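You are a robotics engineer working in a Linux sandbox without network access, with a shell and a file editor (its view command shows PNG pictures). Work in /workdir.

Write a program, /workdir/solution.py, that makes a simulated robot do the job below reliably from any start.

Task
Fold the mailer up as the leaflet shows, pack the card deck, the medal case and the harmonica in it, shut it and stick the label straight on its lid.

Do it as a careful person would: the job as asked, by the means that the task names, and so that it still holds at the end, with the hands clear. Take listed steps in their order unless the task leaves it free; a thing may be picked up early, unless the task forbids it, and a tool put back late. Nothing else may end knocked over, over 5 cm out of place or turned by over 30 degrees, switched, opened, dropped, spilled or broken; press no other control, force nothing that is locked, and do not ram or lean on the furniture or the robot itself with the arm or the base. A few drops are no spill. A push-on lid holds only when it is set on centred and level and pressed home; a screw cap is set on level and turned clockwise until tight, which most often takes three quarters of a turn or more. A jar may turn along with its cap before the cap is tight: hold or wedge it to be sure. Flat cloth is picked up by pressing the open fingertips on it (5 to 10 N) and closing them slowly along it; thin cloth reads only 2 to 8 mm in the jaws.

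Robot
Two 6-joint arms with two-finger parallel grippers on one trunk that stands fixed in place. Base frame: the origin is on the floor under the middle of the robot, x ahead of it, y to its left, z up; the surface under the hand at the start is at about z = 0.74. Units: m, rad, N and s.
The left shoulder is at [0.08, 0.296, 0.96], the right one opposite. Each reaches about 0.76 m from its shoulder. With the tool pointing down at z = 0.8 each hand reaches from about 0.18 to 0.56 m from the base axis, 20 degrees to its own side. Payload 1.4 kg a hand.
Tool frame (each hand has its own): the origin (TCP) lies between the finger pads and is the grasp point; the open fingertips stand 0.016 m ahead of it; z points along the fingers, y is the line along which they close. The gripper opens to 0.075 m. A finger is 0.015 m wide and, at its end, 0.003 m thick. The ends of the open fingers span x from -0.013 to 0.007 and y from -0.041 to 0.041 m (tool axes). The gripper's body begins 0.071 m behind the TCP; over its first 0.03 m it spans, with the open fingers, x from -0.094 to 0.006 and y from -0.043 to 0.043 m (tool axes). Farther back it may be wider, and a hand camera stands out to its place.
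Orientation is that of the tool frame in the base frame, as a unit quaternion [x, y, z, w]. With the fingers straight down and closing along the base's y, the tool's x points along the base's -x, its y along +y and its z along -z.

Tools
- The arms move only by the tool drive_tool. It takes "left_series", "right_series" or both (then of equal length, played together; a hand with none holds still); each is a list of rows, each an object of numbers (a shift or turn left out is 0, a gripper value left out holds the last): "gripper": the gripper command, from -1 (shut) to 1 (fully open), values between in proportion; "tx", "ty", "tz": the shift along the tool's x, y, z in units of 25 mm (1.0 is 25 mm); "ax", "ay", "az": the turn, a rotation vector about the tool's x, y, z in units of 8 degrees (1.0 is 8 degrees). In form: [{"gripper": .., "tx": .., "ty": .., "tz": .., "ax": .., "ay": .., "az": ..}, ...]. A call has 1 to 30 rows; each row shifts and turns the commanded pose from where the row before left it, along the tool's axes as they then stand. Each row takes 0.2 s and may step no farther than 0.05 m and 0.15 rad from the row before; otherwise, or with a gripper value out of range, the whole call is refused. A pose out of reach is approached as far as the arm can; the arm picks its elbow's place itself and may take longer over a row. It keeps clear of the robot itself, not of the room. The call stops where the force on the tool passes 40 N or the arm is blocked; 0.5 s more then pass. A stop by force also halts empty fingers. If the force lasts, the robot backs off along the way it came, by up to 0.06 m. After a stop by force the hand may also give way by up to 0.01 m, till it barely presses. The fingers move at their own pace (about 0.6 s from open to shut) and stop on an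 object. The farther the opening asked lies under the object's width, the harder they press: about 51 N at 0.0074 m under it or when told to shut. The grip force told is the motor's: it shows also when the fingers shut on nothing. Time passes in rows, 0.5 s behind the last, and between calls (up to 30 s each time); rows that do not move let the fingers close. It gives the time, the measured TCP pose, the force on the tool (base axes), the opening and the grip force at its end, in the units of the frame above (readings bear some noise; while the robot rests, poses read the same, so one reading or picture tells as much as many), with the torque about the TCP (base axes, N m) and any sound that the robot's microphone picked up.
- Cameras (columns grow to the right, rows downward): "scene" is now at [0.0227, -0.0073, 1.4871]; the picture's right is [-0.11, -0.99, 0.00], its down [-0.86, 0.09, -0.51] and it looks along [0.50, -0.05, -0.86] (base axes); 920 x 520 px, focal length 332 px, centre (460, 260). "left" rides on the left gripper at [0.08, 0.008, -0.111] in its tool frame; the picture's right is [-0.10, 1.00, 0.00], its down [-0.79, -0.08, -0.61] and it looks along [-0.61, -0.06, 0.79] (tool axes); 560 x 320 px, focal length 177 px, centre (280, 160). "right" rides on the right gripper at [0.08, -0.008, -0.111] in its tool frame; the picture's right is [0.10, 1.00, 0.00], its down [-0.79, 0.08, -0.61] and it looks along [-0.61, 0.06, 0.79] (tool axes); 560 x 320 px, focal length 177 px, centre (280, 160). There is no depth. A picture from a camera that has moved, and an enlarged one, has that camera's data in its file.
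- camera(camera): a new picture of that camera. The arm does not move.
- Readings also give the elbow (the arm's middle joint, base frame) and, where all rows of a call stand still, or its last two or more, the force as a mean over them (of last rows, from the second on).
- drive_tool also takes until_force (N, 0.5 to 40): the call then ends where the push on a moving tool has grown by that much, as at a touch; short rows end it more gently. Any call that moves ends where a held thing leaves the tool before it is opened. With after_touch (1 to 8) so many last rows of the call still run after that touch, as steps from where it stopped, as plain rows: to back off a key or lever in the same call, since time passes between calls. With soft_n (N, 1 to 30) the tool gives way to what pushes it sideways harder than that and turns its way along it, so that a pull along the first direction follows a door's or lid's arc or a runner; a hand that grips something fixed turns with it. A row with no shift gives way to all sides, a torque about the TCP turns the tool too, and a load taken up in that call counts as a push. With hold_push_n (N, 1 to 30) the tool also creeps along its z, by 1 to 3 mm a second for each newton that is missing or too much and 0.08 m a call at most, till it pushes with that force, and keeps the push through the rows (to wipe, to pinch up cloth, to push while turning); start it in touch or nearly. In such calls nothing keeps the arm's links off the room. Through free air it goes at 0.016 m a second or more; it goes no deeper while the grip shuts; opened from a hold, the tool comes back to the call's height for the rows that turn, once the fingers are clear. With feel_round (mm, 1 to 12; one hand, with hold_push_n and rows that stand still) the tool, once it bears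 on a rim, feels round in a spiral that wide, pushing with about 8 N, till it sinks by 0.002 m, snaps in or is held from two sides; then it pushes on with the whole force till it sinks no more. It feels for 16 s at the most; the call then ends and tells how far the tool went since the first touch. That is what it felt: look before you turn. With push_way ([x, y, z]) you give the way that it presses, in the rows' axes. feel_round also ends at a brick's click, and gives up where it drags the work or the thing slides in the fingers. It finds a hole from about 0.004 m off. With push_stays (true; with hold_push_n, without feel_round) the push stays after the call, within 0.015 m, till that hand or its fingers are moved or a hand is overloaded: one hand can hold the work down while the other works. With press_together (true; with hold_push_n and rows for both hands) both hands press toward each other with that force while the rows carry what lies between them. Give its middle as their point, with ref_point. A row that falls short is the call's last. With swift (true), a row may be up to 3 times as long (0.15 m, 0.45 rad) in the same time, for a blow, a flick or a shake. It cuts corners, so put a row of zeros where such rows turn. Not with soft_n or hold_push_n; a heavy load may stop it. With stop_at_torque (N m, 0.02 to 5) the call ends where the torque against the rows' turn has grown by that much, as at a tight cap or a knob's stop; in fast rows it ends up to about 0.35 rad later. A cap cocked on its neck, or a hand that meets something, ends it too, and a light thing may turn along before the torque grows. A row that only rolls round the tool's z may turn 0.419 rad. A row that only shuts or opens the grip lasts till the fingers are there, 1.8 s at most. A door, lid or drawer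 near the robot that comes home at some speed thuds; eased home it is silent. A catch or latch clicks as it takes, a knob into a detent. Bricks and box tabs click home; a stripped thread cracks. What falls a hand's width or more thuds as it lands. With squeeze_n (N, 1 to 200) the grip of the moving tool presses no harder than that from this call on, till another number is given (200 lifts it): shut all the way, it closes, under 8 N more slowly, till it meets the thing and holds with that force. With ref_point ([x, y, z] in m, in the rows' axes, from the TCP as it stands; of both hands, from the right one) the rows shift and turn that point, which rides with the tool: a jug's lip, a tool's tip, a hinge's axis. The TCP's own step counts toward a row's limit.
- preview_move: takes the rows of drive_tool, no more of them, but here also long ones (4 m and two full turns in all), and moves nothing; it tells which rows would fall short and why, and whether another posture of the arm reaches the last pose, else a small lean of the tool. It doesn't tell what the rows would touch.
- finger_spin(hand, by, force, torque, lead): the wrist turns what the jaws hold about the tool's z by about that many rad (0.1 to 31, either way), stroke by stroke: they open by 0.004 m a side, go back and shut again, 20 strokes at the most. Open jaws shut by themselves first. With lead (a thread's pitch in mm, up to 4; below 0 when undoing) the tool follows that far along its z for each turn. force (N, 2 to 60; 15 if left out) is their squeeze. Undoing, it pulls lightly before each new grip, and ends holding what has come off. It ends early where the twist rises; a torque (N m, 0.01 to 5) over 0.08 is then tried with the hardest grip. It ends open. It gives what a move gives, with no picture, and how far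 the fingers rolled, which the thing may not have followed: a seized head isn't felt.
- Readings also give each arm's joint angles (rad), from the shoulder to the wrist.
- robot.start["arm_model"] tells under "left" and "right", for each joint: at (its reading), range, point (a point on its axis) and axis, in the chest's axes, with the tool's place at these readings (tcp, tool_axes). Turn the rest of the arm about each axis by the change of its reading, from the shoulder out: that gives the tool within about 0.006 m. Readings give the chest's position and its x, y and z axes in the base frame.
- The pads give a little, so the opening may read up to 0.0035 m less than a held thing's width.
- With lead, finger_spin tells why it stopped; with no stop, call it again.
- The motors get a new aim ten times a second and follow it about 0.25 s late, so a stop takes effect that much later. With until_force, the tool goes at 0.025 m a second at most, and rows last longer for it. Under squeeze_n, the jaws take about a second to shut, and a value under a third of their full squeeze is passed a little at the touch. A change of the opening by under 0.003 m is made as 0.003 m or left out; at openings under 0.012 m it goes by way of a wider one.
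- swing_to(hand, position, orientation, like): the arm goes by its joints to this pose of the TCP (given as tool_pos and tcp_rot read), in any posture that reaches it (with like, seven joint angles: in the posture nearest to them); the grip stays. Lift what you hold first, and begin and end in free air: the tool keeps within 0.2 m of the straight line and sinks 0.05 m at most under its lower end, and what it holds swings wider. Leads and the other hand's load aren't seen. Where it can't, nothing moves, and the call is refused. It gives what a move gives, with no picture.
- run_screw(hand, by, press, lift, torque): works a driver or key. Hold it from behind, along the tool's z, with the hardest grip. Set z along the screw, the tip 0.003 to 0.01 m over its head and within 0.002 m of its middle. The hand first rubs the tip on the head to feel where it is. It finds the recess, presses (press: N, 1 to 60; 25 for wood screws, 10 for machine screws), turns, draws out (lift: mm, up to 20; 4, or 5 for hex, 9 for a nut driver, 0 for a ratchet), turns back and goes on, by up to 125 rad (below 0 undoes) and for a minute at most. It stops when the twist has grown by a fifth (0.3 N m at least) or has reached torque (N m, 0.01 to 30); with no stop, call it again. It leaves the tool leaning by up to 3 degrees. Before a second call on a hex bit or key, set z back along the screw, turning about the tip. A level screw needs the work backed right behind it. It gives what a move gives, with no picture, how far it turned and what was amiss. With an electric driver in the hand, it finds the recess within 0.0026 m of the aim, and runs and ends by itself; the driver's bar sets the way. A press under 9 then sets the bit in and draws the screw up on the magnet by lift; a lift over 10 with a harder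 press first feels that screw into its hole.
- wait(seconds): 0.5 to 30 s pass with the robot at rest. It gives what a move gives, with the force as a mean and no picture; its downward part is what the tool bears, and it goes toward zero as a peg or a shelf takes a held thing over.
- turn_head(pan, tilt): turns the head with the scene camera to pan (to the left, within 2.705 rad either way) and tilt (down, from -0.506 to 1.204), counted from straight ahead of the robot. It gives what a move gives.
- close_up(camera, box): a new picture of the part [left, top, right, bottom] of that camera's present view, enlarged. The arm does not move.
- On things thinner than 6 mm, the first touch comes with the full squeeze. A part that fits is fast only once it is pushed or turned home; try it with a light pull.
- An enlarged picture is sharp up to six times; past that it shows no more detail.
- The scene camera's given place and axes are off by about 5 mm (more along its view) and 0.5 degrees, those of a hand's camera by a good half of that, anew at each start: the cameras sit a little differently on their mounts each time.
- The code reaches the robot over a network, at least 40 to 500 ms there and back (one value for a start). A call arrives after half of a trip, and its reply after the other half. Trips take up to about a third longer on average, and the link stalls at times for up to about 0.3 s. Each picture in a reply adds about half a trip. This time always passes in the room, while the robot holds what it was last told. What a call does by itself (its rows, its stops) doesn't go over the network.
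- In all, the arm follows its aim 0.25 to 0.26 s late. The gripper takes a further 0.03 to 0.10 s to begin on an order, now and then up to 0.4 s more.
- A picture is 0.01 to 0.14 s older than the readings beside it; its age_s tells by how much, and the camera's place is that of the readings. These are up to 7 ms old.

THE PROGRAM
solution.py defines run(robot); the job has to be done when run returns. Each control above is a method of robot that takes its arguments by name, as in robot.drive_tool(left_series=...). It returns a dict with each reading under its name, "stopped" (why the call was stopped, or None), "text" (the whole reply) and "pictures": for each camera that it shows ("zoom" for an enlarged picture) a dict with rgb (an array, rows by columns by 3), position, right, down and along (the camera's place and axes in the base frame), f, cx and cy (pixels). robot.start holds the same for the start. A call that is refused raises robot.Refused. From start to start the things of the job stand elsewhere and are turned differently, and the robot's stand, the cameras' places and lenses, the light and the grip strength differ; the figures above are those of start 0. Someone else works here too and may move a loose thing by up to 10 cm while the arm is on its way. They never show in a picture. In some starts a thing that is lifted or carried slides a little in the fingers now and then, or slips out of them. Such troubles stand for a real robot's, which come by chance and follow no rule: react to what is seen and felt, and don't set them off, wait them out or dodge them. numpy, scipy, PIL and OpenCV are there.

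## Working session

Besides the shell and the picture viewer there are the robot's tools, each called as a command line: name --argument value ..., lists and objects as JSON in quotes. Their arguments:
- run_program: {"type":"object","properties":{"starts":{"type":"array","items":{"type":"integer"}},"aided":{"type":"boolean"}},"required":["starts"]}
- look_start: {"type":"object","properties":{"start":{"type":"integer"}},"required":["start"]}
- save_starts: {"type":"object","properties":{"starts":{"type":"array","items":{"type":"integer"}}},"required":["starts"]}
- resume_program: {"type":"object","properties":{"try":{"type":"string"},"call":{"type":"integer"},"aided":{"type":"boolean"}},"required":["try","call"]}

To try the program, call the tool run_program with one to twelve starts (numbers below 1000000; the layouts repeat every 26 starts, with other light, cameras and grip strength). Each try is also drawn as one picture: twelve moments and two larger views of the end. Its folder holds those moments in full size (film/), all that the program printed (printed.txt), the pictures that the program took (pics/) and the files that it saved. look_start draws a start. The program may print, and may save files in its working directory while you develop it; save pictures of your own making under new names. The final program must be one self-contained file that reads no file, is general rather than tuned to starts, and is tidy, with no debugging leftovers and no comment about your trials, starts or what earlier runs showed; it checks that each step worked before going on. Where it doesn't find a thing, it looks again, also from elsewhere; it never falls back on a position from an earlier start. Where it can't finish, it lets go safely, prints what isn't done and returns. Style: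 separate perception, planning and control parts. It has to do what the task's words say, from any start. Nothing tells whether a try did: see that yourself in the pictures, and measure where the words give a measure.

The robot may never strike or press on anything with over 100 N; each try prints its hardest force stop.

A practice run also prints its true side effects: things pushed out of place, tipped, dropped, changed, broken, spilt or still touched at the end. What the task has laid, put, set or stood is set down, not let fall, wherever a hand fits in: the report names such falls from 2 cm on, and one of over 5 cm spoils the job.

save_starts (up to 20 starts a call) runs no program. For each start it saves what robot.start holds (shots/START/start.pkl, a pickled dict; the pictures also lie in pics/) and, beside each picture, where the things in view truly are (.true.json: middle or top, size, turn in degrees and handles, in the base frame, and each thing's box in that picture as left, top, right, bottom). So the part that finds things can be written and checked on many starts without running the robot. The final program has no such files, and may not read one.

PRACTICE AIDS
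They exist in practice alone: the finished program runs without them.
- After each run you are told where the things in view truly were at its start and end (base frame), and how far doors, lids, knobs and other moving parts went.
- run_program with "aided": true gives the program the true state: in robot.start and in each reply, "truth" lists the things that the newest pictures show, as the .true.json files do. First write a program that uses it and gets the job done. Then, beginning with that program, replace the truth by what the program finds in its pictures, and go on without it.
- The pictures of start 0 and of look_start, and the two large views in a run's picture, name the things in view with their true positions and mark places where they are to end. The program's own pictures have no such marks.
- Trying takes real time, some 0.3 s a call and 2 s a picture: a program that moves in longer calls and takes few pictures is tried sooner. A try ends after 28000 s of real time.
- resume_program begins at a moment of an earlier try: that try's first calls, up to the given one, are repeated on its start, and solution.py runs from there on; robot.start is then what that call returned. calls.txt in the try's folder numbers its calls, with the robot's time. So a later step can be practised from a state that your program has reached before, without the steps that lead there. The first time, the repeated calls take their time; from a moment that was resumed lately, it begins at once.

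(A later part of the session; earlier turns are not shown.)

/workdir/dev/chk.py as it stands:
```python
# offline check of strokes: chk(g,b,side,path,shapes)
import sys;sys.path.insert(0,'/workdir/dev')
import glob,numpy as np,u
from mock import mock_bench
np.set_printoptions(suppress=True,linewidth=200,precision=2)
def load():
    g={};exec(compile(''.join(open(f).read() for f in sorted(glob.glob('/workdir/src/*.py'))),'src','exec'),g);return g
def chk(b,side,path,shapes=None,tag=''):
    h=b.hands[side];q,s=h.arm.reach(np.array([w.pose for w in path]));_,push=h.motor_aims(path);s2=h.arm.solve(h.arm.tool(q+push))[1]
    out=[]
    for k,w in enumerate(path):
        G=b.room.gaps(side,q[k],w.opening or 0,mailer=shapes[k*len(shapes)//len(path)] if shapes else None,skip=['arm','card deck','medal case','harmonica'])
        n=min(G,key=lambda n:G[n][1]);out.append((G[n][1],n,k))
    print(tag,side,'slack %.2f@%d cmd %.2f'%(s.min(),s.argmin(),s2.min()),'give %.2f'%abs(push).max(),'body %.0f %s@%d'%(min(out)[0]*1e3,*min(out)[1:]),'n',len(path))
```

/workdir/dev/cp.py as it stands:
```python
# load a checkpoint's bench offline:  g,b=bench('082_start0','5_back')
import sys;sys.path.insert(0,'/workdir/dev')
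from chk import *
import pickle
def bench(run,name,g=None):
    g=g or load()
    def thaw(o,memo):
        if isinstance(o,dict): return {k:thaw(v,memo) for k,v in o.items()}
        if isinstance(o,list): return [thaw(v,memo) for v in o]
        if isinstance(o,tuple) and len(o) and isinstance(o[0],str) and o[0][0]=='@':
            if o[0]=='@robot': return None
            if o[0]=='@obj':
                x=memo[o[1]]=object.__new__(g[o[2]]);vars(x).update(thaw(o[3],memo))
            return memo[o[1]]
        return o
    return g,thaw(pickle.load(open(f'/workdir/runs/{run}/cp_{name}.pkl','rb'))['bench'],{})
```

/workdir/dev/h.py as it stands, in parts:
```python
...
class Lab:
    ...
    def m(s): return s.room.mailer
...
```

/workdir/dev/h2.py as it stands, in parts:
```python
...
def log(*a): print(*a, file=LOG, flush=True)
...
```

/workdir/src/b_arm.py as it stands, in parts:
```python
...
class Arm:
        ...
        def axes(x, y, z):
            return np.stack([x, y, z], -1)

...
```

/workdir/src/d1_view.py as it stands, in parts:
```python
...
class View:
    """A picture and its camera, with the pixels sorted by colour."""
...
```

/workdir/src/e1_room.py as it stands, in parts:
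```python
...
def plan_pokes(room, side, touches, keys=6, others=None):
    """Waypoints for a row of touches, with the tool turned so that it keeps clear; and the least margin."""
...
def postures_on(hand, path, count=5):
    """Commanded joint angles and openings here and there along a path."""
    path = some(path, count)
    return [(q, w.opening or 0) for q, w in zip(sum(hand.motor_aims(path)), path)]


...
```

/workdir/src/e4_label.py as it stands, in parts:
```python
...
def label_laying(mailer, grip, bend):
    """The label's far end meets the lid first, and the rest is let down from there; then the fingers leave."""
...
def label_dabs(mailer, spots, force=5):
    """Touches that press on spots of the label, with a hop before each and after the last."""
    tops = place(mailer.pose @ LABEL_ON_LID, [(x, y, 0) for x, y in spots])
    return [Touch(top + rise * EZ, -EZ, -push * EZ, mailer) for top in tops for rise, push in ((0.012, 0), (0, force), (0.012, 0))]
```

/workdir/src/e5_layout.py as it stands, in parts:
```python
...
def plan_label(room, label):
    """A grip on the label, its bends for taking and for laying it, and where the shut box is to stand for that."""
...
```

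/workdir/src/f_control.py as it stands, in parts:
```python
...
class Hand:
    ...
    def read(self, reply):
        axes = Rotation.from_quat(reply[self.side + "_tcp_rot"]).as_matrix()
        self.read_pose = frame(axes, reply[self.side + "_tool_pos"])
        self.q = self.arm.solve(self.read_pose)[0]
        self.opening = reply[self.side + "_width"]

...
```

```bash
cd /workdir && dev/lg 82_start21 "CHECKPOINT 9 " "== 10" 150 | grep -vE "let_go|pinch|release" | tail -22; echo; dev/lg 82_start6 "== 10" "== 11" 190 | grep -vE "release" | head -16; echo; dev/lg 82_start9 "== 6" "SETBACK" 150 | tail -3;  dev/lg 82_start11 "== 10" "SETBACK" 150 | head; grep -h label_on_lid runs/082_start*/log.txt | grep -v False | cut -c1-150 | awk 'NR%2==1'
```

```text
   377 lower_lid l at(-67 -11 169) miss(1 -2 1) F(2 -0 -1) w51
   377 lower_lid r at(67 -12 169) miss(-1 -2 1) F(-2 -1 -1) w52
   378 lower_lid l at(-68 -58 105) miss(2 1 4) F(3 1 -1) w39
   378 lower_lid r at(67 -59 106) miss(-1 2 3) F(-3 0 -2) w41
   380 lower_lid l at(-110 -29 179) miss(-1 0 -0) F(-2 -1 -0) w49
   380 lower_lid r at(110 -29 180) miss(0 -0 -2) F(1 -0 -0) w47
  LOOK 383 0.425 -0.002 -93.6 e+10,+0,+0.4 w0.03 LID=40 TF=65(67) LFE=86(90) LLW=88(88) RFE=84(90) RLW=88(88)
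   386 hold_corner l at(-97 -51 72) miss(1 1 3) F(1 -0 -9) w0
   TEXT 390 stopped in row 6 (right hand): the held thing left the tool; the commanded pose is now the measured one
   STOP 390 stopped in row 6 (right hand): the held thing left the tool; the commanded pose is now the measured one
  SETBACK 390 a move was stopped: stopped in row 6 (right hand): the held thing left the tool; the commanded pose is now the measured one < tuck_in se
  LOOK 400 0.431 -0.003 -94.5 e+8,+1,+0.5 w0.01 LID=47 TF=65 LFE=86(90) LLW=85(88) RFE=84(90) RLW=89(88)
  LOOK 401 0.431 -0.003 -94.4 e+9,+1,+0.6 w0.04 LID=47 TF=70 LFE=86(90) LLW=90(88) RFE=84(90) RLW=89(88)
  LOOK 402 0.431 -0.003 -94.4 e+9,+1,+0.6 w0.02 LID=47 TF=70 LFE=86(90) LLW=90(88) RFE=84(90) RLW=89(88)
  LOOK 403 0.431 -0.003 -94.5 e+9,+1,+0.5 w0.04 LID=47 TF=66 LFE=86(90) LLW=85(88) RFE=84(90) RLW=89(88)
   406 hold_corner l at(-98 -52 72) miss(2 2 4) F(1 -0 -9) w0
   410 tuck_in r at(8 -17 93) miss(-8 -3 9) F(-0 -1 -2) w70
   411 tuck_in l at(-136 -49 97) miss(0 -1 -1) F(-0 0 0) w0
   412 press_lid r at(8 -21 78) miss(-8 -5 -5) F(-3 1 -12) w70
  LOOK 419 0.431 -0.001 -94.4 e+9,+3,+0.6 w0.02 LID=87 TF=85(96) LFE=84(90) LLW=85(89) RFE=84(90) RIW=92(86)
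CHECKPOINT 10 419 pics 94 t 1119 cpu 80
== 10 stick the label on

== 10 stick the label on
  label_on_lid 439 (False, {'centre': [0.463, -0.324, 0.815], 'yaw': -88.0, 'tilt': 0, 'foot_top_z': [0.814, 0.816]})
  plan_label  (-30, -1) 36 36 (0.43 -0.00 -89.92)
  plan_pokes  left m-7
   444 take_label r at(331 5 83) miss(1 -1 -2) F(-0 -1 0) w0
   445 take_label r at(332 -13 160) miss(1 1 0) F(0 -0 0) w0
   448 stick_label r at(20 -31 86) miss(0 -1 -1) F(-0 -0 -0) w0
   451 press l at(9 29 71) miss(1 -1 2) F(0 -0 -6) w0
   TEXT 452 right hand out of reach, approached as far as the arm can: row 16 (row 16: the arm would meet the other arm; short by 0.005 m and 0.0 rad)
   REFUSED 452 swing_to it found no way there; nothing moved
  SETBACK 452 the right hand does not get there < stick_label send
   453 let_go l at(12 27 78) miss(-3 1 -7) F(0 0 -2) w15
   454 let_go l at(-31 36 99) miss(-1 -0 0) F(0 0 -0) w15
  LOOK 460 0.431 -0.001 -89.7 e+2,-8,+0.3 w0.04 LID=94 LWT=86(91) RFE=84(90) RWT=89(80)
  LOOK 461 0.431 -0.002 -89.8 e+2,-9,+0.2 w0.04 LID=89 LWT=86(91) RFE=84(90) RWT=89(80)
  LOOK 462 0.431 -0.001 -89.7 e+2,-8,+0.3 w0.05 LID=94 LWT=86(91) RFE=84(90) RWT=89(80)

   213 let_go r at(220 -49 74) miss(1 0 1) F(-0 -0 1) w75
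  LOOK 216 0.389 0.002 -50.1 e-8,-5,+0.9 w0.46 FW=84(83) BW=115
  SETBACK 216 the mailer does not lie as it should < fold_side hold_box_at slide_box look
== 10 stick the label on
  label_on_lid 414 (False, {'centre': [0.634, -0.385, 0.815], 'yaw': -52.0, 'tilt': 0, 'foot_top_z': [0.814, 0.816]})
  plan_label  (0, 1) 36 28 (0.44 0.04 -65.00)
  plan_pokes  left m22
  plan_pokes  right m22
   420 shift_shut_box l at(-147 -51 61) miss(1 -0 -1) F(0 0 0) w0
   420 shift_shut_box r at(64 62 59) miss(1 1 1) F(1 -0 1) w0
   421 let_go l at(-121 1 62) miss(0 -1 -1) F(-0 -0 0) w15
   422 let_go l at(-166 -3 80) miss(-1 -1 -0) F(-2 -0 1) w15
   423 let_go r at(117 1 60) miss(1 -1 -1) F(0 -0 0) w15
  label_on_lid 431 ('[ 1.5 -4. ] 0.5', {'centre': [0.439, -0.036, 0.814], 'yaw': -93.0, 'tilt': 2, 'foot_top_z': [0.812, 0.816]})
  label_on_lid 626 ('[ 0. -6.] -0.5', {'centre': [0.428, 0.014, 0.814], 'yaw': -72.0, 'tilt': 2, 'foot_top_z': [0.812, 0.816]})
  label_on_lid 472 ('[ 4.  -5.5] -0.5', {'centre': [0.43, -0.036, 0.814], 'yaw': -100.0, 'tilt': 2, 'foot_top_z': [0.812, 0.816]})
  label_on_lid 445 ('[ 3. -4.] -0.5', {'centre': [0.425, -0.022, 0.814], 'yaw': -90.0, 'tilt': 2, 'foot_top_z': [0.812, 0.816]})
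  label_on_lid 437 ('[3.  1.5] -1.0', {'centre': [0.42, -0.025, 0.823], 'yaw': -95.0, 'tilt': 6, 'foot_top_z': [0.817, 0.829]})
  label_on_lid 463 ('[ 1.9 -0.9] -1.0', {'centre': [0.426, -0.015, 0.814], 'yaw': -91.0, 'tilt': 2, 'foot_top_z': [0.812, 0.816]})
  label_on_lid 489 ('[ 0.7 -4.3] -0.0', {'centre': [0.426, -0.015, 0.814], 'yaw': -94.0, 'tilt': 2, 'foot_top_z': [0.812, 0.816]})
```

```bash
cd /workdir && dev/lg 82_start11 "== 10" "== 11" 150 | grep -vE "let_go|LOOK" | tail -12; ls runs/082_start11/pics | tail -100 | head -60 | tr '\n' ' '; ls runs/082_start21/film; sed -n '/^def find_label/,$p' src/d3_things.py; grep -h "LOOK" runs/082_start*/log.txt | grep -o " w0\.[0-9]*" | sort | uniq -c | tr '\n' ' '
```

```text
  label_on_lid 602 (False, {'centre': [0.634, -0.385, 0.815], 'yaw': -52.0, 'tilt': 0, 'foot_top_z': [0.814, 0.816]})
  plan_label  (0, 1) 36 36 (0.43 0.04 -71.26)
  plan_pokes  left m33
   613 take_label r at(475 40 84) miss(-1 0 -4) F(-0 0 -1) w0
   614 take_label r at(480 25 158) miss(-0 -1 3) F(0 -0 1) w0
   617 stick_label r at(20 -32 84) miss(-0 0 1) F(-0 0 -0) w0
   620 press l at(8 29 70) miss(2 -1 4) F(1 -0 -7) w0
   621 stick_label r at(20 -67 124) miss(-0 0 0) F(0 -0 -0) w12
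   622 release l at(-17 43 97) miss(0 0 2) F(-1 0 1) w0
  label_on_lid 626 ('[ 0. -6.] -0.5', {'centre': [0.428, 0.014, 0.814], 'yaw': -72.0, 'tilt': 2, 'foot_top_z': [0.812, 0.816]})
CHECKPOINT 11 627 pics 173 t 1496 cpu 107
== 11 press the label down
558_scene.json 558_scene.png 559_zoom.json 559_zoom.png 560_zoom.json 560_zoom.png 561_zoom.json 561_zoom.png 562_zoom.json 562_zoom.png 563_zoom.json 563_zoom.png 575_zoom.json 575_zoom.png 578_right.json 578_right.png 581_scene.json 581_scene.png 582_zoom.json 582_zoom.png 585_right.json 585_right.png 587_scene.json 587_scene.png 588_zoom.json 588_zoom.png 591_right.json 591_right.png 593_scene.json 593_scene.png 594_zoom.json 594_zoom.png 597_right.json 597_right.png 599_scene.json 599_scene.png 600_zoom.json 600_zoom.png 605_scene.json 605_scene.png 606_zoom.json 606_zoom.png 607_zoom.json 607_zoom.png 608_zoom.json 608_zoom.png 609_zoom.json 609_zoom.png 610_zoom.json 610_zoom.png 622_zoom.json 622_zoom.png 625_right.json 625_right.png 628_scene.json 628_scene.png 629_zoom.json 629_zoom.png 632_right.json 632_right.png 00_0s.png
01_36s.png
02_90s.png
03_126s.png
04_182s.png
05_280s.png
06_418s.png
07_651s.png
08_765s.png
09_893s.png
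10_1069s.png
11_1203s.png
def find_label(view, plane, half, yaws, ground):
    """The label's frame, if it lies in `plane` with `ground` pixels around it, and a score."""
    width = view.scale(plane[:3, 3]) * 0.005
    white = cv2.morphologyEx(label_pixels(view).astype(np.uint8), cv2.MORPH_CLOSE, disc(max(width, 1))) > 0
    inside, around = signed(white, ground & ~white), signed(ground & ~white, white)
    for step in (0.003, 0.001):
        found, score = match_shape(view, plane, half, yaws, step, lambda yaw: [spun(rectangle(*LABEL), yaw)],
                                   inside, around, 0.008)
        plane, yaws, half = plane @ level(*found, 0), np.arange(-5, 5.1, 0.5), (0.008, 0.008)
    return plane, score


def find_feeder(view, middle, half):
    """The frame of the label on its feeder, whose overhanging end lies toward -y, and a score."""
    feeder = (view.blue > 0.11) & (view.red < 0.13) & (view.light < view.ground_light - 0.3)
    label, score = find_label(view, level(*middle[:2], 0, LABEL_Z), half, np.arange(0, 180, 4), feeder | view.table)
    ends = [np.mean(plane_map(view, feeder, label @ level(0, y, 0, 0), (0.04, 0.012), 0.003)) for y in (0.08, -0.08)]
    return label @ level(0, 0, 180 * (ends[1] > ends[0]), 0), min(score, max(ends))


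def find_table(view):
    """The part of the table top that is seen, as a panel, and how far ahead it is free of the leaflet."""
    plane, half, step = level(0.55, 0, 0), np.array([0.5, 0.9]), 0.005
    green = plane_map(view, view.table & (view.light > view.ground_light - 0.7), plane, half, step) > 0.5
    count, labels = cv2.connectedComponents(cv2.morphologyEx(green.astype(np.uint8), cv2.MORPH_OPEN, disc(2)))
    patches = [np.argwhere(labels == k)[:, ::-1] * step - half + plane[:2, 3] for k in range(1, count)]
    spots = np.concatenate([patch for patch in patches if len(patch) > max(map(len, patches)) / 8])
    table = Panel(cv2.approxPolyDP(cv2.convexHull(spots.astype(np.float32)), 0.004, True)[:, 0])
    depths = [spots[np.abs(spots[:, 1] - y) < 0.03, 0].max(initial=0) for y in np.arange(-0.2, 0.3, 0.02)]
    return table, max(np.percentile(depths, 15), 0.72)
     14  w0.00      73  w0.01      77  w0.02      82  w0.03      66  w0.04      29  w0.05      35  w0.06      22  w0.07      10  w0.08       5  w0.09       1  w0.10       1  w0.14       1  w0.19       1  w0.46 
```

```bash
cd /workdir && python3 - <<'E'
import cv2,numpy as np
d='runs/082_start11/pics/'
fs=[d+'578_right.png',d+'625_right.png',d+'582_zoom.png','runs/082_start21/ov_419_0.jpg','runs/082_start21/film/11_1203s.png','runs/082_start9/ov_216_0.jpg']
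ims=[cv2.resize(cv2.imread(f),(700,396)) for f in fs]
cv2.imwrite('dev/t.png',np.vstack([np.hstack(ims[i:i+2]) for i in (0,2,4)]))
E
sed -n 1,93p src/d1_view.py | grep -vE '^\s*$' | sed -n 5,80p; sed -n '/^def label_pixels/,/^def /p' src/d3_things.py
```

```text
    """A picture and its camera, with the pixels sorted by colour."""
    def __init__(self, picture, correction=np.eye(4), tint=None):
        axes = Rotation.from_matrix(np.transpose([picture[name] for name in ("right", "down", "along")])).as_matrix()
        self.stated = frame(axes, picture["position"])
        self.pose = correction @ self.stated
        self.f, self.centre = picture["f"], np.array([picture["cx"], picture["cy"]]) - 0.5
        self.size = np.array(picture["rgb"].shape[1::-1])
        logs = np.log(cv2.GaussianBlur(picture["rgb"].astype(np.float32), (0, 0), 0.8) + 6)
        self.light = logs[..., 1]
        chroma = logs[..., ::2] - logs[..., 1:2]
        self.tint = self.table_tint(chroma) if tint is None else tint
        self.red, self.blue = np.moveaxis(chroma - self.tint.astype(np.float32), -1, 0)
        self.cardness = np.clip((self.red - 0.04) / 0.2, 0, 1)
        self.table = (np.abs(self.red) < 0.06) & (self.blue < 0.1) & (self.blue > -0.6)
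        brownish = (self.red > 0.17) & (self.red < 0.4 - 0.15 * self.blue) & (self.blue < -0.07)
        ground = self.light[(self.table & (self.blue < 0.05)) | brownish]
        self.ground_light = np.median(ground if len(ground) else self.light)
        # Card gets more yellow in the shade; the grey hands do not.
        self.card = brownish & (self.ground_light - self.light < 0.42 - 1.25 * self.blue)
    @property
    def eye(self):
        return self.pose[:3, 3]
    def table_tint(self, chroma):
        """The table's colour: of the two common hues where the table must be, the card's is the redder."""
        spots = np.stack(np.meshgrid(np.arange(0.3, 0.7, 0.008), np.arange(-0.55, 0.55, 0.008), TABLE_Z), -1)
        values, light = (self.sample(image, spots.reshape(-1, 3), np.nan) for image in (chroma, self.light))
        values = values[(values.sum(1) < -0.1) & (light > np.nanpercentile(np.r_[light, 0], 80) - 0.6)]
        if len(values) < 50:
            return np.zeros(2)
        support = np.sum(np.all(np.abs(values[::5, None] - values) < [0.02, 0.05], axis=-1), axis=1)
        least_red = values[::5][support > support.max() / 5, 0].min()
        return np.median(values[values[:, 0] < least_red + 0.1], axis=0)
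    def pixels(self, points):
        local = (points - self.eye) @ self.pose[:3, :3]
        return self.centre + self.f * local[..., :2] / np.maximum(local[..., 2:], 1e-4)
    def rays(self, pixels):
        local = np.concatenate([(pixels - self.centre) / self.f, np.ones_like(pixels[..., :1])], -1)
        return local @ self.pose[:3, :3].T
    def at_height(self, pixels, z):
        rays = self.rays(np.asarray(pixels, float))
        return self.eye + rays * ((z - self.eye[2]) / np.minimum(rays[..., 2:], -1e-3))
    def sample(self, image, points, outside=0):
        """The image's values where the points show in it."""
        pixels = np.clip(self.pixels(points), -9, 9999).astype(np.float32).reshape(-1, 2)
        grid = np.resize(pixels, (len(pixels) // 512 + 1, 512, 2))
        values = cv2.remap(image.astype(np.float32, copy=False), grid, None, cv2.INTER_LINEAR,
                           borderValue=(outside,) * 4)
        return values.reshape(-1, *image.shape[2:])[:len(pixels)].reshape(points.shape[:-1] + image.shape[2:])
    def scale(self, point):
        """Pixels to a metre at a point's distance."""
        return self.f / np.linalg.norm(point - self.eye)
    def known(self, width):
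        """Pixels that show card or table and are at least `width` pixels away from anything else."""
        plain = cv2.morphologyEx((self.card | self.table).astype(np.uint8), cv2.MORPH_CLOSE, disc(width))
        return cv2.erode(plain, disc(width)).astype(np.float32)
def disc(radius):
    return cv2.getStructuringElement(cv2.MORPH_ELLIPSE, (2 * round(radius) + 1,) * 2)
def peaks(profiles, offsets):
    """Where each profile peaks, near peaks being preferred, and how high."""
    index = np.clip(np.argmax(profiles * (1 - 0.5 * (offsets / offsets[-1]) ** 2), axis=1), 1, len(offsets) - 2)
    before, top, after = (profiles[np.arange(len(index)), index + k] for k in (-1, 0, 1))
    shift = np.clip((before - after) / np.minimum(2 * (before - 2 * top + after), -1e-9), -1, 1)
    return offsets[index] + shift * (offsets[1] - offsets[0]), np.where((top >= before) & (top >= after), top, 0)
def robust_step(rates, misses, weights, softness, pull, spread):
    """Least-squares change of some numbers that minds outliers little; the prior wants the change `pull`."""
    change = np.zeros(len(spread))
    for _ in range(4):
        trust = weights / (1 + ((misses - rates @ change) / softness) ** 2)
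        information = rates.T * trust @ rates + np.diag(spread ** -2.0)
        change = np.linalg.solve(information, rates.T @ (trust * misses) + pull / spread ** 2)
    return change, information
def label_pixels(view):
    paper = (np.abs(view.red - 0.07) < 0.1) & (np.abs(view.blue - 0.18) < 0.14) & ~view.table
    return paper & (view.light > view.ground_light + 0.3)


def find_label(view, plane, half, yaws, ground):
```

View /workdir/dev/t.png

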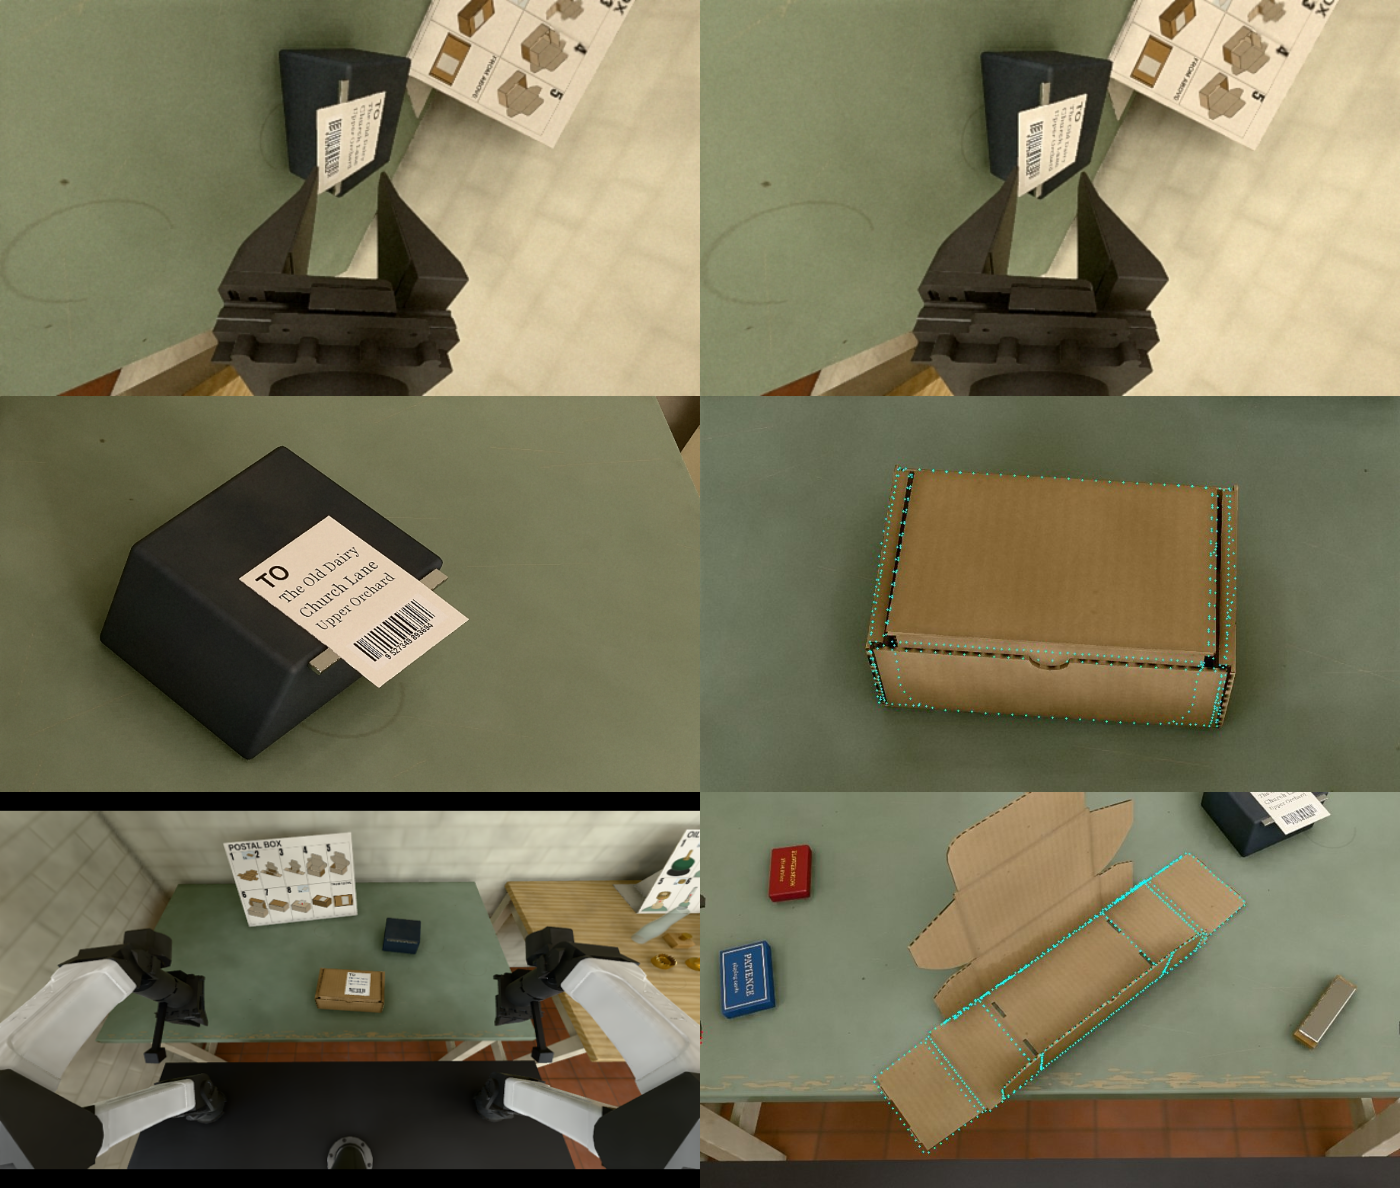

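```bash
cd /workdir && grep -n "^ITEMS\|^LABEL" -A1 src/*.py | head; sed -n '/^STEEP/,$p' src/e5_layout.py; python3 - <<'E'
import pickle,numpy as np
for s in (1,6,9,11,13,14,21):
    T=pickle.load(open(f'/workdir/runs/082_start{s}/cp_9.pkl','rb'))['T'];m=T['mailer'];a=np.radians(m['yaw']);R=np.array([[np.cos(a),np.sin(a)],[-np.sin(a),np.cos(a)]])
    print(s,[(n[:4],np.round(1e3*R@(np.array(T[n]['centre'][:2])-m['centre'][:2])).tolist(),T[n]['centre'][2],T[n]['yaw']-m['yaw']) for n in ('card deck','medal case','harmonica')])
E
dev/lg 82_start9 "CHECKPOINT 5_back" "SETBACK" 150 | grep LOOK
```

```text
src/c_mailer.py:175:ITEMS = {"card deck": (0.088, 0.056, 0.017), "medal case": (0.08, 0.05, 0.017), "harmonica": (0.102, 0.027, 0.017)}
src/c_mailer.py:176:LABEL = (0.07, 0.09)
src/c_mailer.py:177:LABEL_Z = TABLE_Z + 0.075
src/c_mailer.py-178-PLATFORM = Block((-0.05, 0, 0.885), 0, (0.41, 0.84, 0.045))
--
src/e4_label.py:8:LABEL_BITE, LABEL_OVERHANG, LABEL_DROOP = 0.012, 0.024, 8
src/e4_label.py:9:LABEL_ON_LID = frame(origin=(0.02, 0, 0.0735))
src/e4_label.py-10-
STEEP = 36


def grasps_of(item, tilts=(-30, -15, 0, 12, 24, STEEP, 48)):
    """Tool poses, in an item's frame, that take it across its width; a steep tilt is what fits into the box."""
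    poses = []
    for flip in (0, 180):
        for tilt in tilts:
            axes = aimed(-EZ, turned(EZ, flip) @ EX) @ turned(EY, -tilt)
            lowest = (axes @ (TIP_CORNERS - PAD).T)[2].min()
            poses.append(frame(axes, EZ * (0.003 - item.size[2] / 2 - lowest) - axes @ PAD))
    return np.array(poses)


def plan_transfer(room, name, places, costs, lift, skip=()):
    """The hand, grasp and place that suit best for moving an item to one of some places; and the margin (m)."""
    item, skip, plans = room.blocks[name], [name, *skip], []
    grasps = grasps_of(item)

    def margins(side, poses, opening, rise):
        return np.min([tool_margin(room, side, frame(origin=up * EZ) @ poses, opening, skip) for up in (0, rise / 2, rise)], 0)

    for side in SIDES:
        pick = margins(side, item.pose @ grasps, WIDE_OPEN, 0.035)
        usable = np.argsort(-pick)[:max(np.sum(pick > 0), 1)]
        put = margins(side, places[:, None] @ grasps[usable], item.size[1] + 0.012, lift)
        margin = np.minimum(pick[usable], put)
        merit = margin + 0.1 * (pick[usable] + put) - costs[:, None] + 0.005 * -SIGN[side] * item.centre[1]
        k, g = np.unravel_index(np.argmax(merit), merit.shape)
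        plans.append((merit[k, g], side, grasps[usable[g]], places[k], margin[k, g]))
    return max(plans, key=lambda plan: plan[0])[1:]


def packing_places(mailer, item, below):
    """Poses for an item on a stack in the middle of the box, where wings and tuck pass it; and what speaks against each."""
    yaw, roll = (v.ravel() for v in np.meshgrid(np.arange(0, 360, 15), np.array([0, -1, 1]) * np.degrees(0.007 / item.size[1])))
    height = CARD / 2 + below + item.size[2] / 2 + item.size[1] / 2 * np.abs(np.sin(np.radians(roll)))
    poses = mailer.pose @ frame(turned(EZ, yaw) @ turned(EX, roll), height[:, None] * EZ + 0.003 * EY)
    reach = item.size[0] / 2 * np.abs(np.sin(np.radians(yaw))) + item.size[1] / 2 * np.abs(np.cos(np.radians(yaw)))
    return poses, 0.0002 * np.abs(roll) + np.maximum(reach - 0.035, 0) * np.interp(below, [0.017, 0.034], [0.1, 0.6])


def parking_places(room, name, ground, poses=None):
    """The best poses on free ground for an item, from which it can be packed, and what speaks against each."""
    item = room.blocks[name]
    if poses is None:
        x, y, turn = (v.ravel() for v in np.meshgrid(np.arange(0.24, 0.67, 0.02), np.arange(-0.62, 0.63, 0.02), (-40, 0, 40, 180)))
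        poses = level(x, y, np.degrees(np.arctan2(y - 0.3 * np.sign(y), x - 0.08)) + turn, item.centre[2])
    jaws = place(poses, np.array([(u, v, 0) for u in (-0.05, 0, 0.05) for v in (-0.045, 0.045)]))
    others = np.min([block.distance(jaws).min(1) for other, block in room.blocks.items() if other != name], axis=0)
    lack = np.maximum(0.035 - ground.gap(poses, item.size), 0) + np.maximum(0.025 - others, 0)
    lack += np.maximum(room.table.outside(jaws).max(1) + 0.025, 0)
    costs = lack + 0.02 * np.linalg.norm(poses[:, :2, 3] - item.centre[:2], axis=1) + 0.05 * np.maximum(poses[:, 0, 3] - 0.55, 0)
    best = np.argsort(costs)[:400]
    poses, steep = poses[best], grasps_of(item, [STEEP])
    margins = [tool_margin(room, side, poses[:, None] @ steep, WIDE_OPEN, [name, *room.mailer.lying()]) for side in SIDES]
    costs = costs[best] + np.maximum(0.015 - np.max(margins, axis=(0, 2)), 0)
    best = np.argsort(costs)[:120]
    return poses[best], costs[best]


def plan_drawing(room, name):
    """A shift that brings an item where it can be grasped."""
    item = room.blocks[name]
    shifts = np.array([length * turned(EZ, way) @ EX for length in np.arange(0.04, 0.17, 0.02) for way in range(0, 360, 15)])
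    poses, costs = parking_places(room, name, ground_under(room.mailer), frame(origin=shifts) @ item.pose)
    grasps = poses[:, None] @ grasps_of(item)
    margins = np.max([tool_margin(room, side, grasps, WIDE_OPEN, [name, *room.mailer.lying()]) for side in SIDES], axis=0)
    return poses[np.argmin(0.3 * costs - np.sort(margins)[:, -3:].mean(1)), :3, 3] - item.centre
1 [('card', [-1.0, -8.0], 0.751, 268.0), ('meda', [0.0, -4.0], 0.768, 89.0), ('harm', [7.0, -1.0], 0.785, 180.0)]
6 [('card', [-3.0, -2.0], 0.751, 89.0), ('meda', [-3.0, -1.0], 0.768, 269.0), ('harm', [5.0, 1.0], 0.785, 180.0)]
9 [('card', [-2.0, -0.0], 0.751, 269.0), ('meda', [-2.0, -3.0], 0.768, 270.0), ('harm', [1.0, 0.0], 0.785, 0.0)]
11 [('card', [-3.0, -8.0], 0.751, 268.0), ('meda', [-0.0, -6.0], 0.768, 90.0), ('harm', [3.0, 0.0], 0.785, 1.0)]
13 [('card', [-3.0, -2.0], 0.751, 90.0), ('meda', [-1.0, -3.0], 0.768, 271.0), ('harm', [5.0, 1.0], 0.785, 181.0)]
14 [('card', [-1.0, -4.0], 0.751, 269.0), ('meda', [-2.0, -4.0], 0.768, 269.0), ('harm', [2.0, -1.0], 0.785, 180.0)]
21 [('card', [-3.0, -12.0], 0.751, 268.0), ('meda', [-2.0, -8.0], 0.768, 269.0), ('harm', [3.0, -3.0], 0.785, 181.0)]
  LOOK 210 0.410 0.009 -41.8 e-7,-4,+0.2 w0.05 BW=112 LID=3(0)
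  LOOK 216 0.389 0.002 -50.1 e-8,-5,+0.9 w0.46 FW=84(83) BW=115
```

```bash
cd /workdir/dev && cat ../src/d5_eyes.py | tail -32; cat > q30.py <<'E'
from cp import *
import json,cv2
g=load();globals().update(g)
_,b=bench('082_start11','10',g)
def pic(f):
    p=json.load(open(f+'.json'));p['rgb']=cv2.imread(f+'.png')[...,::-1];return p
for n in ('578','585','625'):
    p=pic(f'/workdir/runs/082_start11/pics/{n}_right')
    v=View(p,tint=None);print(v.tint,b.eyes.__dict__.keys() if n=='578' else '')
    for nm,(x,y) in dict(feeder=(245,70),label=(262,130),table=(150,100),feeder2=(300,60)).items(): print(' ',nm,'%.2f %.2f %.2f'%(v.red[y,x],v.blue[y,x],v.light[y,x]-v.ground_light))
E
python3 q30.py
```

```text
# ======================================================================

class Eyes:
    """Takes pictures, and keeps what is known about the cameras."""

    def __init__(self, robot, hands):
        self.robot, self.hands = robot, hands
        first = {name: View(picture) for name, picture in robot.start["pictures"].items()}
        self.tints = {name: view.tint for name, view in first.items()}
        self.mounts = {side: inverse(hands[side].read_pose) @ first[side].stated for side in SIDES}
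        self.scene = first["scene"]
        self.scene_correction = np.eye(4)

    def overview(self):
        picture = self.robot.camera(camera="scene")["pictures"]["scene"]
        self.scene = View(picture, self.scene_correction, self.tints["scene"])
        return self.scene

    def close_up(self, points, border):
        """An enlarged view from the head that holds the points and a border (m) around them."""
        size, pixels = self.scene.size, self.scene.pixels(np.reshape(points, (-1, 3)))
        extent = np.ptp(pixels, axis=0) + 2 * border * self.scene.scale(np.reshape(points, (-1, 3)).mean(0))
        extent = size * np.clip(np.max(extent / size), 1 / 7, 1)
        corner = np.clip((pixels.min(0) + pixels.max(0) - extent) / 2, 0, size - extent)
        reply = self.robot.close_up(camera="scene", box=np.r_[corner, corner + extent].astype(int).tolist())
        return View(reply["pictures"]["zoom"], self.scene_correction, self.tints["scene"])

    def from_hand(self, side):
        hand = self.hands[side]
        correction = camera_correction(hand.arm, hand.q, self.mounts[side], hand.arm.errors)
        picture = self.robot.camera(camera=side)["pictures"][side]
        return View(picture, correction, self.tints[side])
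[-0.03 -0.31] dict_keys(['robot', 'hands', 'tints', 'mounts', 'scene', 'scene_correction'])
  feeder -0.05 0.21 -1.01
  label 0.08 0.20 0.19
  table 0.01 0.01 -0.04
  feeder2 0.01 0.13 -1.01
[-0.03 -0.31] 
  feeder -0.04 0.22 -1.01
  label 0.10 0.17 0.30
  table -0.01 0.00 -0.01
  feeder2 0.06 0.13 -1.01
[-0.03 -0.31] 
  feeder -0.06 0.24 -1.04
  label 0.08 0.17 0.17
  table -0.01 0.00 -0.02
  feeder2 0.03 0.13 -1.04
```

```bash
cd /workdir && for s in 1 6 9 11 13 14 21; do dev/lg 82_start$s "== 10" "== 11" 150 | grep -E "plan_label|plan_pokes" | tail -2 | tr '\n' ' '; grep "press_lid r" runs/082_start$s/log.txt | tail -1; done; cd dev; cat > q31.py <<'E'
from cp import *
g=load();globals().update(g)
for s in (6,13,1):
    _,b=bench(f'082_start{s}','10',g);grip,tb,lb,box=plan_label(b.room,b.label);b.room.mailer=box
    laying,leaving=label_laying(box,grip,lb);print(s,grip,lb)
    for spot in ((-.01,.028),(-.022,.032),(-.025,.02),(0,.035)):
      for oth in (postures_on(b.hands['right'],laying,2),postures_on(b.hands['right'],laying[-1:]+leaving,3)):
        p,m=plan_pokes(b.room,'left',label_dabs(box,[spot],6),2,oth);print('  ',spot,'m%.0f'%(m*1e3),p[1].axes[:,2],end='')
      print()
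E
python3 q31.py
```

```text
  plan_label  (-30, -1) 44 36 (0.44 -0.00 -94.21)   plan_pokes  left m-5    406 press_lid r at(8 -22 68) miss(-8 -3 5) F(-1 -0 -7) w70
  plan_label  (-30, -1) 36 36 (0.43 -0.00 -89.92)   plan_pokes  left m-7    432 press_lid r at(10 -26 69) miss(-10 1 5) F(-2 0 -9) w70
  plan_label  (-15, -1) 36 36 (0.43 -0.00 -93.84)   plan_pokes  left m20    464 press_lid r at(10 -24 69) miss(-10 -0 6) F(-2 -0 -8) w70
  plan_label  (0, 1) 36 36 (0.43 0.04 -71.26)   plan_pokes  left m33    407 press_lid r at(9 -24 68) miss(-9 -3 4) F(-1 -1 -8) w70
  plan_label  (-15, -1) 36 44 (0.43 -0.02 -99.22)   plan_pokes  left m-20    447 press_lid r at(9 -22 69) miss(-9 -3 5) F(-1 -1 -7) w70
  plan_label  (-15, -1) 36 28 (0.43 -0.00 -89.86)   plan_pokes  left m31    420 press_lid r at(9 -24 68) miss(-9 -1 6) F(-1 -1 -7) w70
  plan_label  (-15, -1) 36 36 (0.43 -0.00 -94.35)   plan_pokes  left m18    412 press_lid r at(8 -21 78) miss(-8 -5 -5) F(-3 1 -12) w70
6 (-30, -1) 36
   (-0.01, 0.028) m-7 [-0.14 -0.82 -0.56]   (-0.01, 0.028) m24 [-0.12 -0.68 -0.72]
   (-0.022, 0.032) m-6 [-0.14 -0.82 -0.56]   (-0.022, 0.032) m25 [-0.12 -0.68 -0.72]
   (-0.025, 0.02) m-1 [-0.16 -0.91 -0.37]   (-0.025, 0.02) m19 [-0.09 -0.52 -0.85]
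   (0, 0.035) m-5 [-0.16 -0.91 -0.37]   (0, 0.035) m25 [ 0.32 -0.12 -0.94]
13 (-15, -1) 44
   (-0.01, 0.028) m-20 [-0.14 -0.82 -0.56]   (-0.01, 0.028) m16 [-0.12 -0.68 -0.72]
   (-0.022, 0.032) m-14 [-0.12 -0.68 -0.72]   (-0.022, 0.032) m18 [-0.12 -0.68 -0.72]
   (-0.025, 0.02) m-14 [-0.12 -0.68 -0.72]   (-0.025, 0.02) m21 [-0.14 -0.82 -0.56]
   (0, 0.035) m-21 [-0.09 -0.52 -0.85]   (0, 0.035) m15 [-0.14 -0.82 -0.56]
1 (-30, -1) 36
   (-0.01, 0.028) m-5 [-0.16 -0.91 -0.37]   (-0.01, 0.028) m21 [-0.12 -0.68 -0.72]
   (-0.022, 0.032) m-2 [-0.14 -0.82 -0.56]   (-0.022, 0.032) m21 [-0.12 -0.68 -0.72]
   (-0.025, 0.02) m5 [-0.16 -0.91 -0.37]   (-0.025, 0.02) m17 [-0.09 -0.52 -0.85]
   (0, 0.035) m-13 [-0.14 -0.82 -0.56]   (0, 0.035) m22 [ 0.32 -0.12 -0.94]
```

```bash
cd /workdir && sed -n 1,100p src/d3_things.py | sed -n '/^def match_shape/,/^def label_pixels/p'; sed -n '/^def plane_map/,/^def /p' src/d3_things.py | head -12
```

```text
def match_shape(view, plane, half, yaws, step, shape, inside, around, band):
    """Where a shape lies on a plane: (x, y, yaw) in the plane's frame, and a score up to 1.

    `shape` gives convex polygons for a yaw; `inside` and `around` are images that are 1 where a pixel
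    fits the shape or the band around it, -1 where it does not and 0 where it tells nothing."""
    radius = max(np.linalg.norm(polygon, axis=1).max() for polygon in shape(0)) + band + 0.02
    maps = [plane_map(view, image, plane, np.add(half, round(radius / step) * step), step) for image in (inside, around)]
    best = (np.zeros(3), -np.inf)
    for yaw in yaws:
        body = painted(shape(yaw), radius, step)
        ring = cv2.dilate(body, disc(band / step)) - body
        score = sum(cv2.matchTemplate(image, part / part.sum() / 2, cv2.TM_CCORR) for image, part in zip(maps, (body, ring)))
        if score.max() > best[1]:
            rows, columns = np.nonzero(score > score.max() - 0.003)
            best = (np.r_[(np.array([columns.mean(), rows.mean()]) - np.array(score.shape[::-1]) // 2) * step, yaw], score.max())
    return best


def spun(polygon, yaw):
    return polygon @ turned(EZ, yaw)[:2, :2].T


def signed(fits, misfits):
    return fits.astype(np.float32) - misfits


def find_blank(view):
    """The flat blank's rough place, and a score."""
    def shape(yaw):
        return [spun(panel.corners[:, :2], yaw) for panel in PANELS.values()]

    agreement = signed(view.card, view.table)
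    (x, y, yaw), score = match_shape(view, level(0.42, 0, 0), (0.3, 0.45), range(0, 360, 3), 0.006, shape,
                                     agreement, -agreement, 0.025)
    return Mailer(0.42 + x, y, wrap(yaw)), score


def hidden_by(view, mailer, blocks):
    """The pixels that show the mailer or one of the blocks."""
    canvas = np.zeros(view.light.shape, np.uint8)
    solids = [block.corners() for block in blocks]
    if mailer:
        solids += [place(T, PANELS[name].corners) for name, T in mailer.frames().items()]
    for corners in solids:
        if np.all((corners - view.eye) @ view.pose[:3, 2] > 0.01):
            cv2.fillConvexPoly(canvas, cv2.convexHull(view.pixels(corners).astype(np.int32)), 1)
    return cv2.dilate(canvas, disc(1)) > 0


def item_pixels(view, name):
    if name == "card deck":
        mask = (view.blue > 0.55) & (view.red < 0)
    elif name == "medal case":
        mask = view.red > 0.75 - 0.15 * np.minimum(view.blue, 0)
    else:
        mask = ~view.table & (view.light > view.ground_light - 0.55) & (view.blue < 0.4) & (view.red < 0.6)
    return mask.astype(np.uint8)


def find_item(view, name, middle, half, hidden, floor=TABLE_Z):
    """An item that lies flat within `half` of `middle`, and a score."""
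    size = np.array(ITEMS[name])
    z = floor + size[2] / 2
    mask = item_pixels(view, name)
    width = view.scale(np.r_[middle[:2], z]) * 0.003
    mask = cv2.morphologyEx(mask, cv2.MORPH_CLOSE, disc(max(width, 1))) > 0
    ground = view.table
    if name == "harmonica":
        mask &= ~hidden
    else:
        ground = ground | view.card
    where, yaws = np.array(middle[:2], float), np.arange(0, 180, 6)
    for step in (0.004, 0.0015):
        lean = (where - view.eye[:2]) * size[2] / 2 / (view.eye[2] - z)

def plane_map(view, image, plane, half, step):
    """An image resampled on a plane, within `half` of the plane's origin; rows run along y, columns along x."""
    x, y = (np.arange(-round(h / step), round(h / step) + 1) * step for h in half)
    return view.sample(image, place(plane, np.stack(np.meshgrid(x, y, 0.0), -1)[:, :, 0]))


def painted(polygons, radius, step):
```

```bash
cd /workdir && sed -n '/^def find_item/,/^def label_pixels/p' src/d3_things.py | tail -17; ls runs/082_start21/ | grep ov_3[2-6]; python3 - <<'E'
import cv2,numpy as np,re
fs=[]
for s in (21,1,6,11):
    L=open(f'runs/082_start{s}/log.txt').read();n=re.findall(r'LOOK (\d+)',L[:L.index('CHECKPOINT 9 ')])[-1];fs.append(f'runs/082_start{s}/ov_{n}_0.jpg')
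ims=[cv2.resize(cv2.imread(f)[130:520,115:805],(700,396)) for f in fs]
cv2.imwrite('dev/t.png',np.vstack([np.hstack(ims[i:i+2]) for i in (0,2)]))
E
```

```text
    else:
        ground = ground | view.card
    where, yaws = np.array(middle[:2], float), np.arange(0, 180, 6)
    for step in (0.004, 0.0015):
        lean = (where - view.eye[:2]) * size[2] / 2 / (view.eye[2] - z)

        def shape(yaw):
            top = spun(rectangle(*size[:2]), yaw)
            return [cv2.convexHull(np.r_[top + lean, top - lean].astype(np.float32))[:, 0]]

        agreement = signed(mask, ground & ~mask)
        found, score = match_shape(view, level(*where, 0, z), half, yaws, step, shape, agreement, -agreement, 0.008)
        where, yaws, half = where + found[:2], found[2] + np.arange(-8, 9), (0.012, 0.012)
    return Block((*where, z), found[2], size), score


def label_pixels(view):
ov_340_0.jpg
ov_355_0.jpg
ov_355_1.jpg
ov_355_2.jpg
```

View /workdir/dev/t.png

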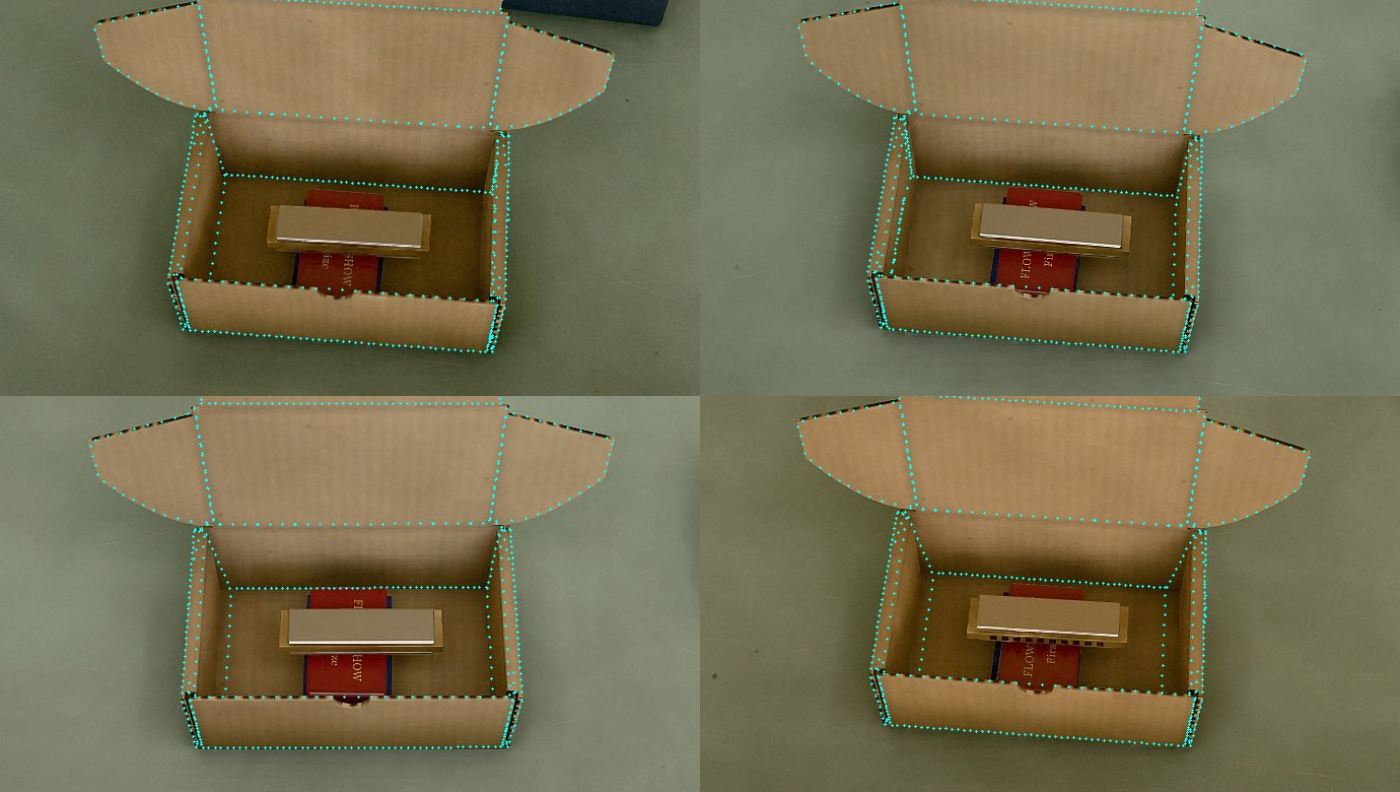

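```bash
cd /workdir && grep -h -E "STOP.*left the tool|has slipped|thud" runs/0[4-8]*/log.txt | cut -c1-100 | sort | uniq -c | head; grep -l "STOP.*left the tool" runs/*/log.txt | tr '\n' ' '; echo; grep -h TEXT runs/082*/log.txt | sed 's/TEXT [0-9]* //; s/[0-9.]\+/N/g' | cut -c1-110 | sort | uniq -c | sort -rn | head -12; grep -c "move_item [0-9]" runs/082*/log.txt | tr '\n' ' '
```

```text
      1    STOP 255 stopped in row 3 (right hand): the held thing left the tool; the commanded pose is now t
      1    STOP 264 stopped (left hand): the held thing left the tool; the commanded pose is now the measure
      1    STOP 280 stopped in row 13 (right hand): the held thing left the tool; the commanded pose is now 
      1    STOP 354 stopped in row 4 (right hand): the held thing left the tool; the commanded pose is now t
      1    STOP 371 stopped in row 11 (right hand): the held thing left the tool; the commanded pose is now 
      1    STOP 390 stopped in row 6 (right hand): the held thing left the tool; the commanded pose is now t
      1    STOP 445 stopped in row 7 (right hand): the held thing left the tool; the commanded pose is now t
      1    STOP 62 stopped in row 1 (left hand): the held thing left the tool; the commanded pose is now the
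runs/048_start12/log.txt runs/050_start12/log.txt runs/065_start3/log.txt runs/077_start12/log.txt runs/077_start7/log.txt runs/082_start21/log.txt 
     14    heard: click, click
      1    stopped in row N (right hand): the held thing left the tool; the commanded pose is now the measured one
      1    stopped in row N (right hand): the arm was blocked (hand on something outside); the commanded pose is now t
      1    right hand out of reach, approached as far as the arm can: row N (row N: the arm would meet the other arm; 
      1    right hand out of reach, approached as far as the arm can: row N (row N: joint N at its end (N is at the sh
      1    left hand out of reach, approached as far as the arm can: row N (row N: joint N at its end (N is at the sho
runs/082_start0/log.txt:2 runs/082_start1/log.txt:4 runs/082_start10/log.txt:2 runs/082_start11/log.txt:5 runs/082_start13/log.txt:4 runs/082_start14/log.txt:5 runs/082_start16/log.txt:2 runs/082_start21/log.txt:3 runs/082_start4/log.txt:2 runs/082_start6/log.txt:4 runs/082_start8/log.txt:1 runs/082_start9/log.txt:6 
```

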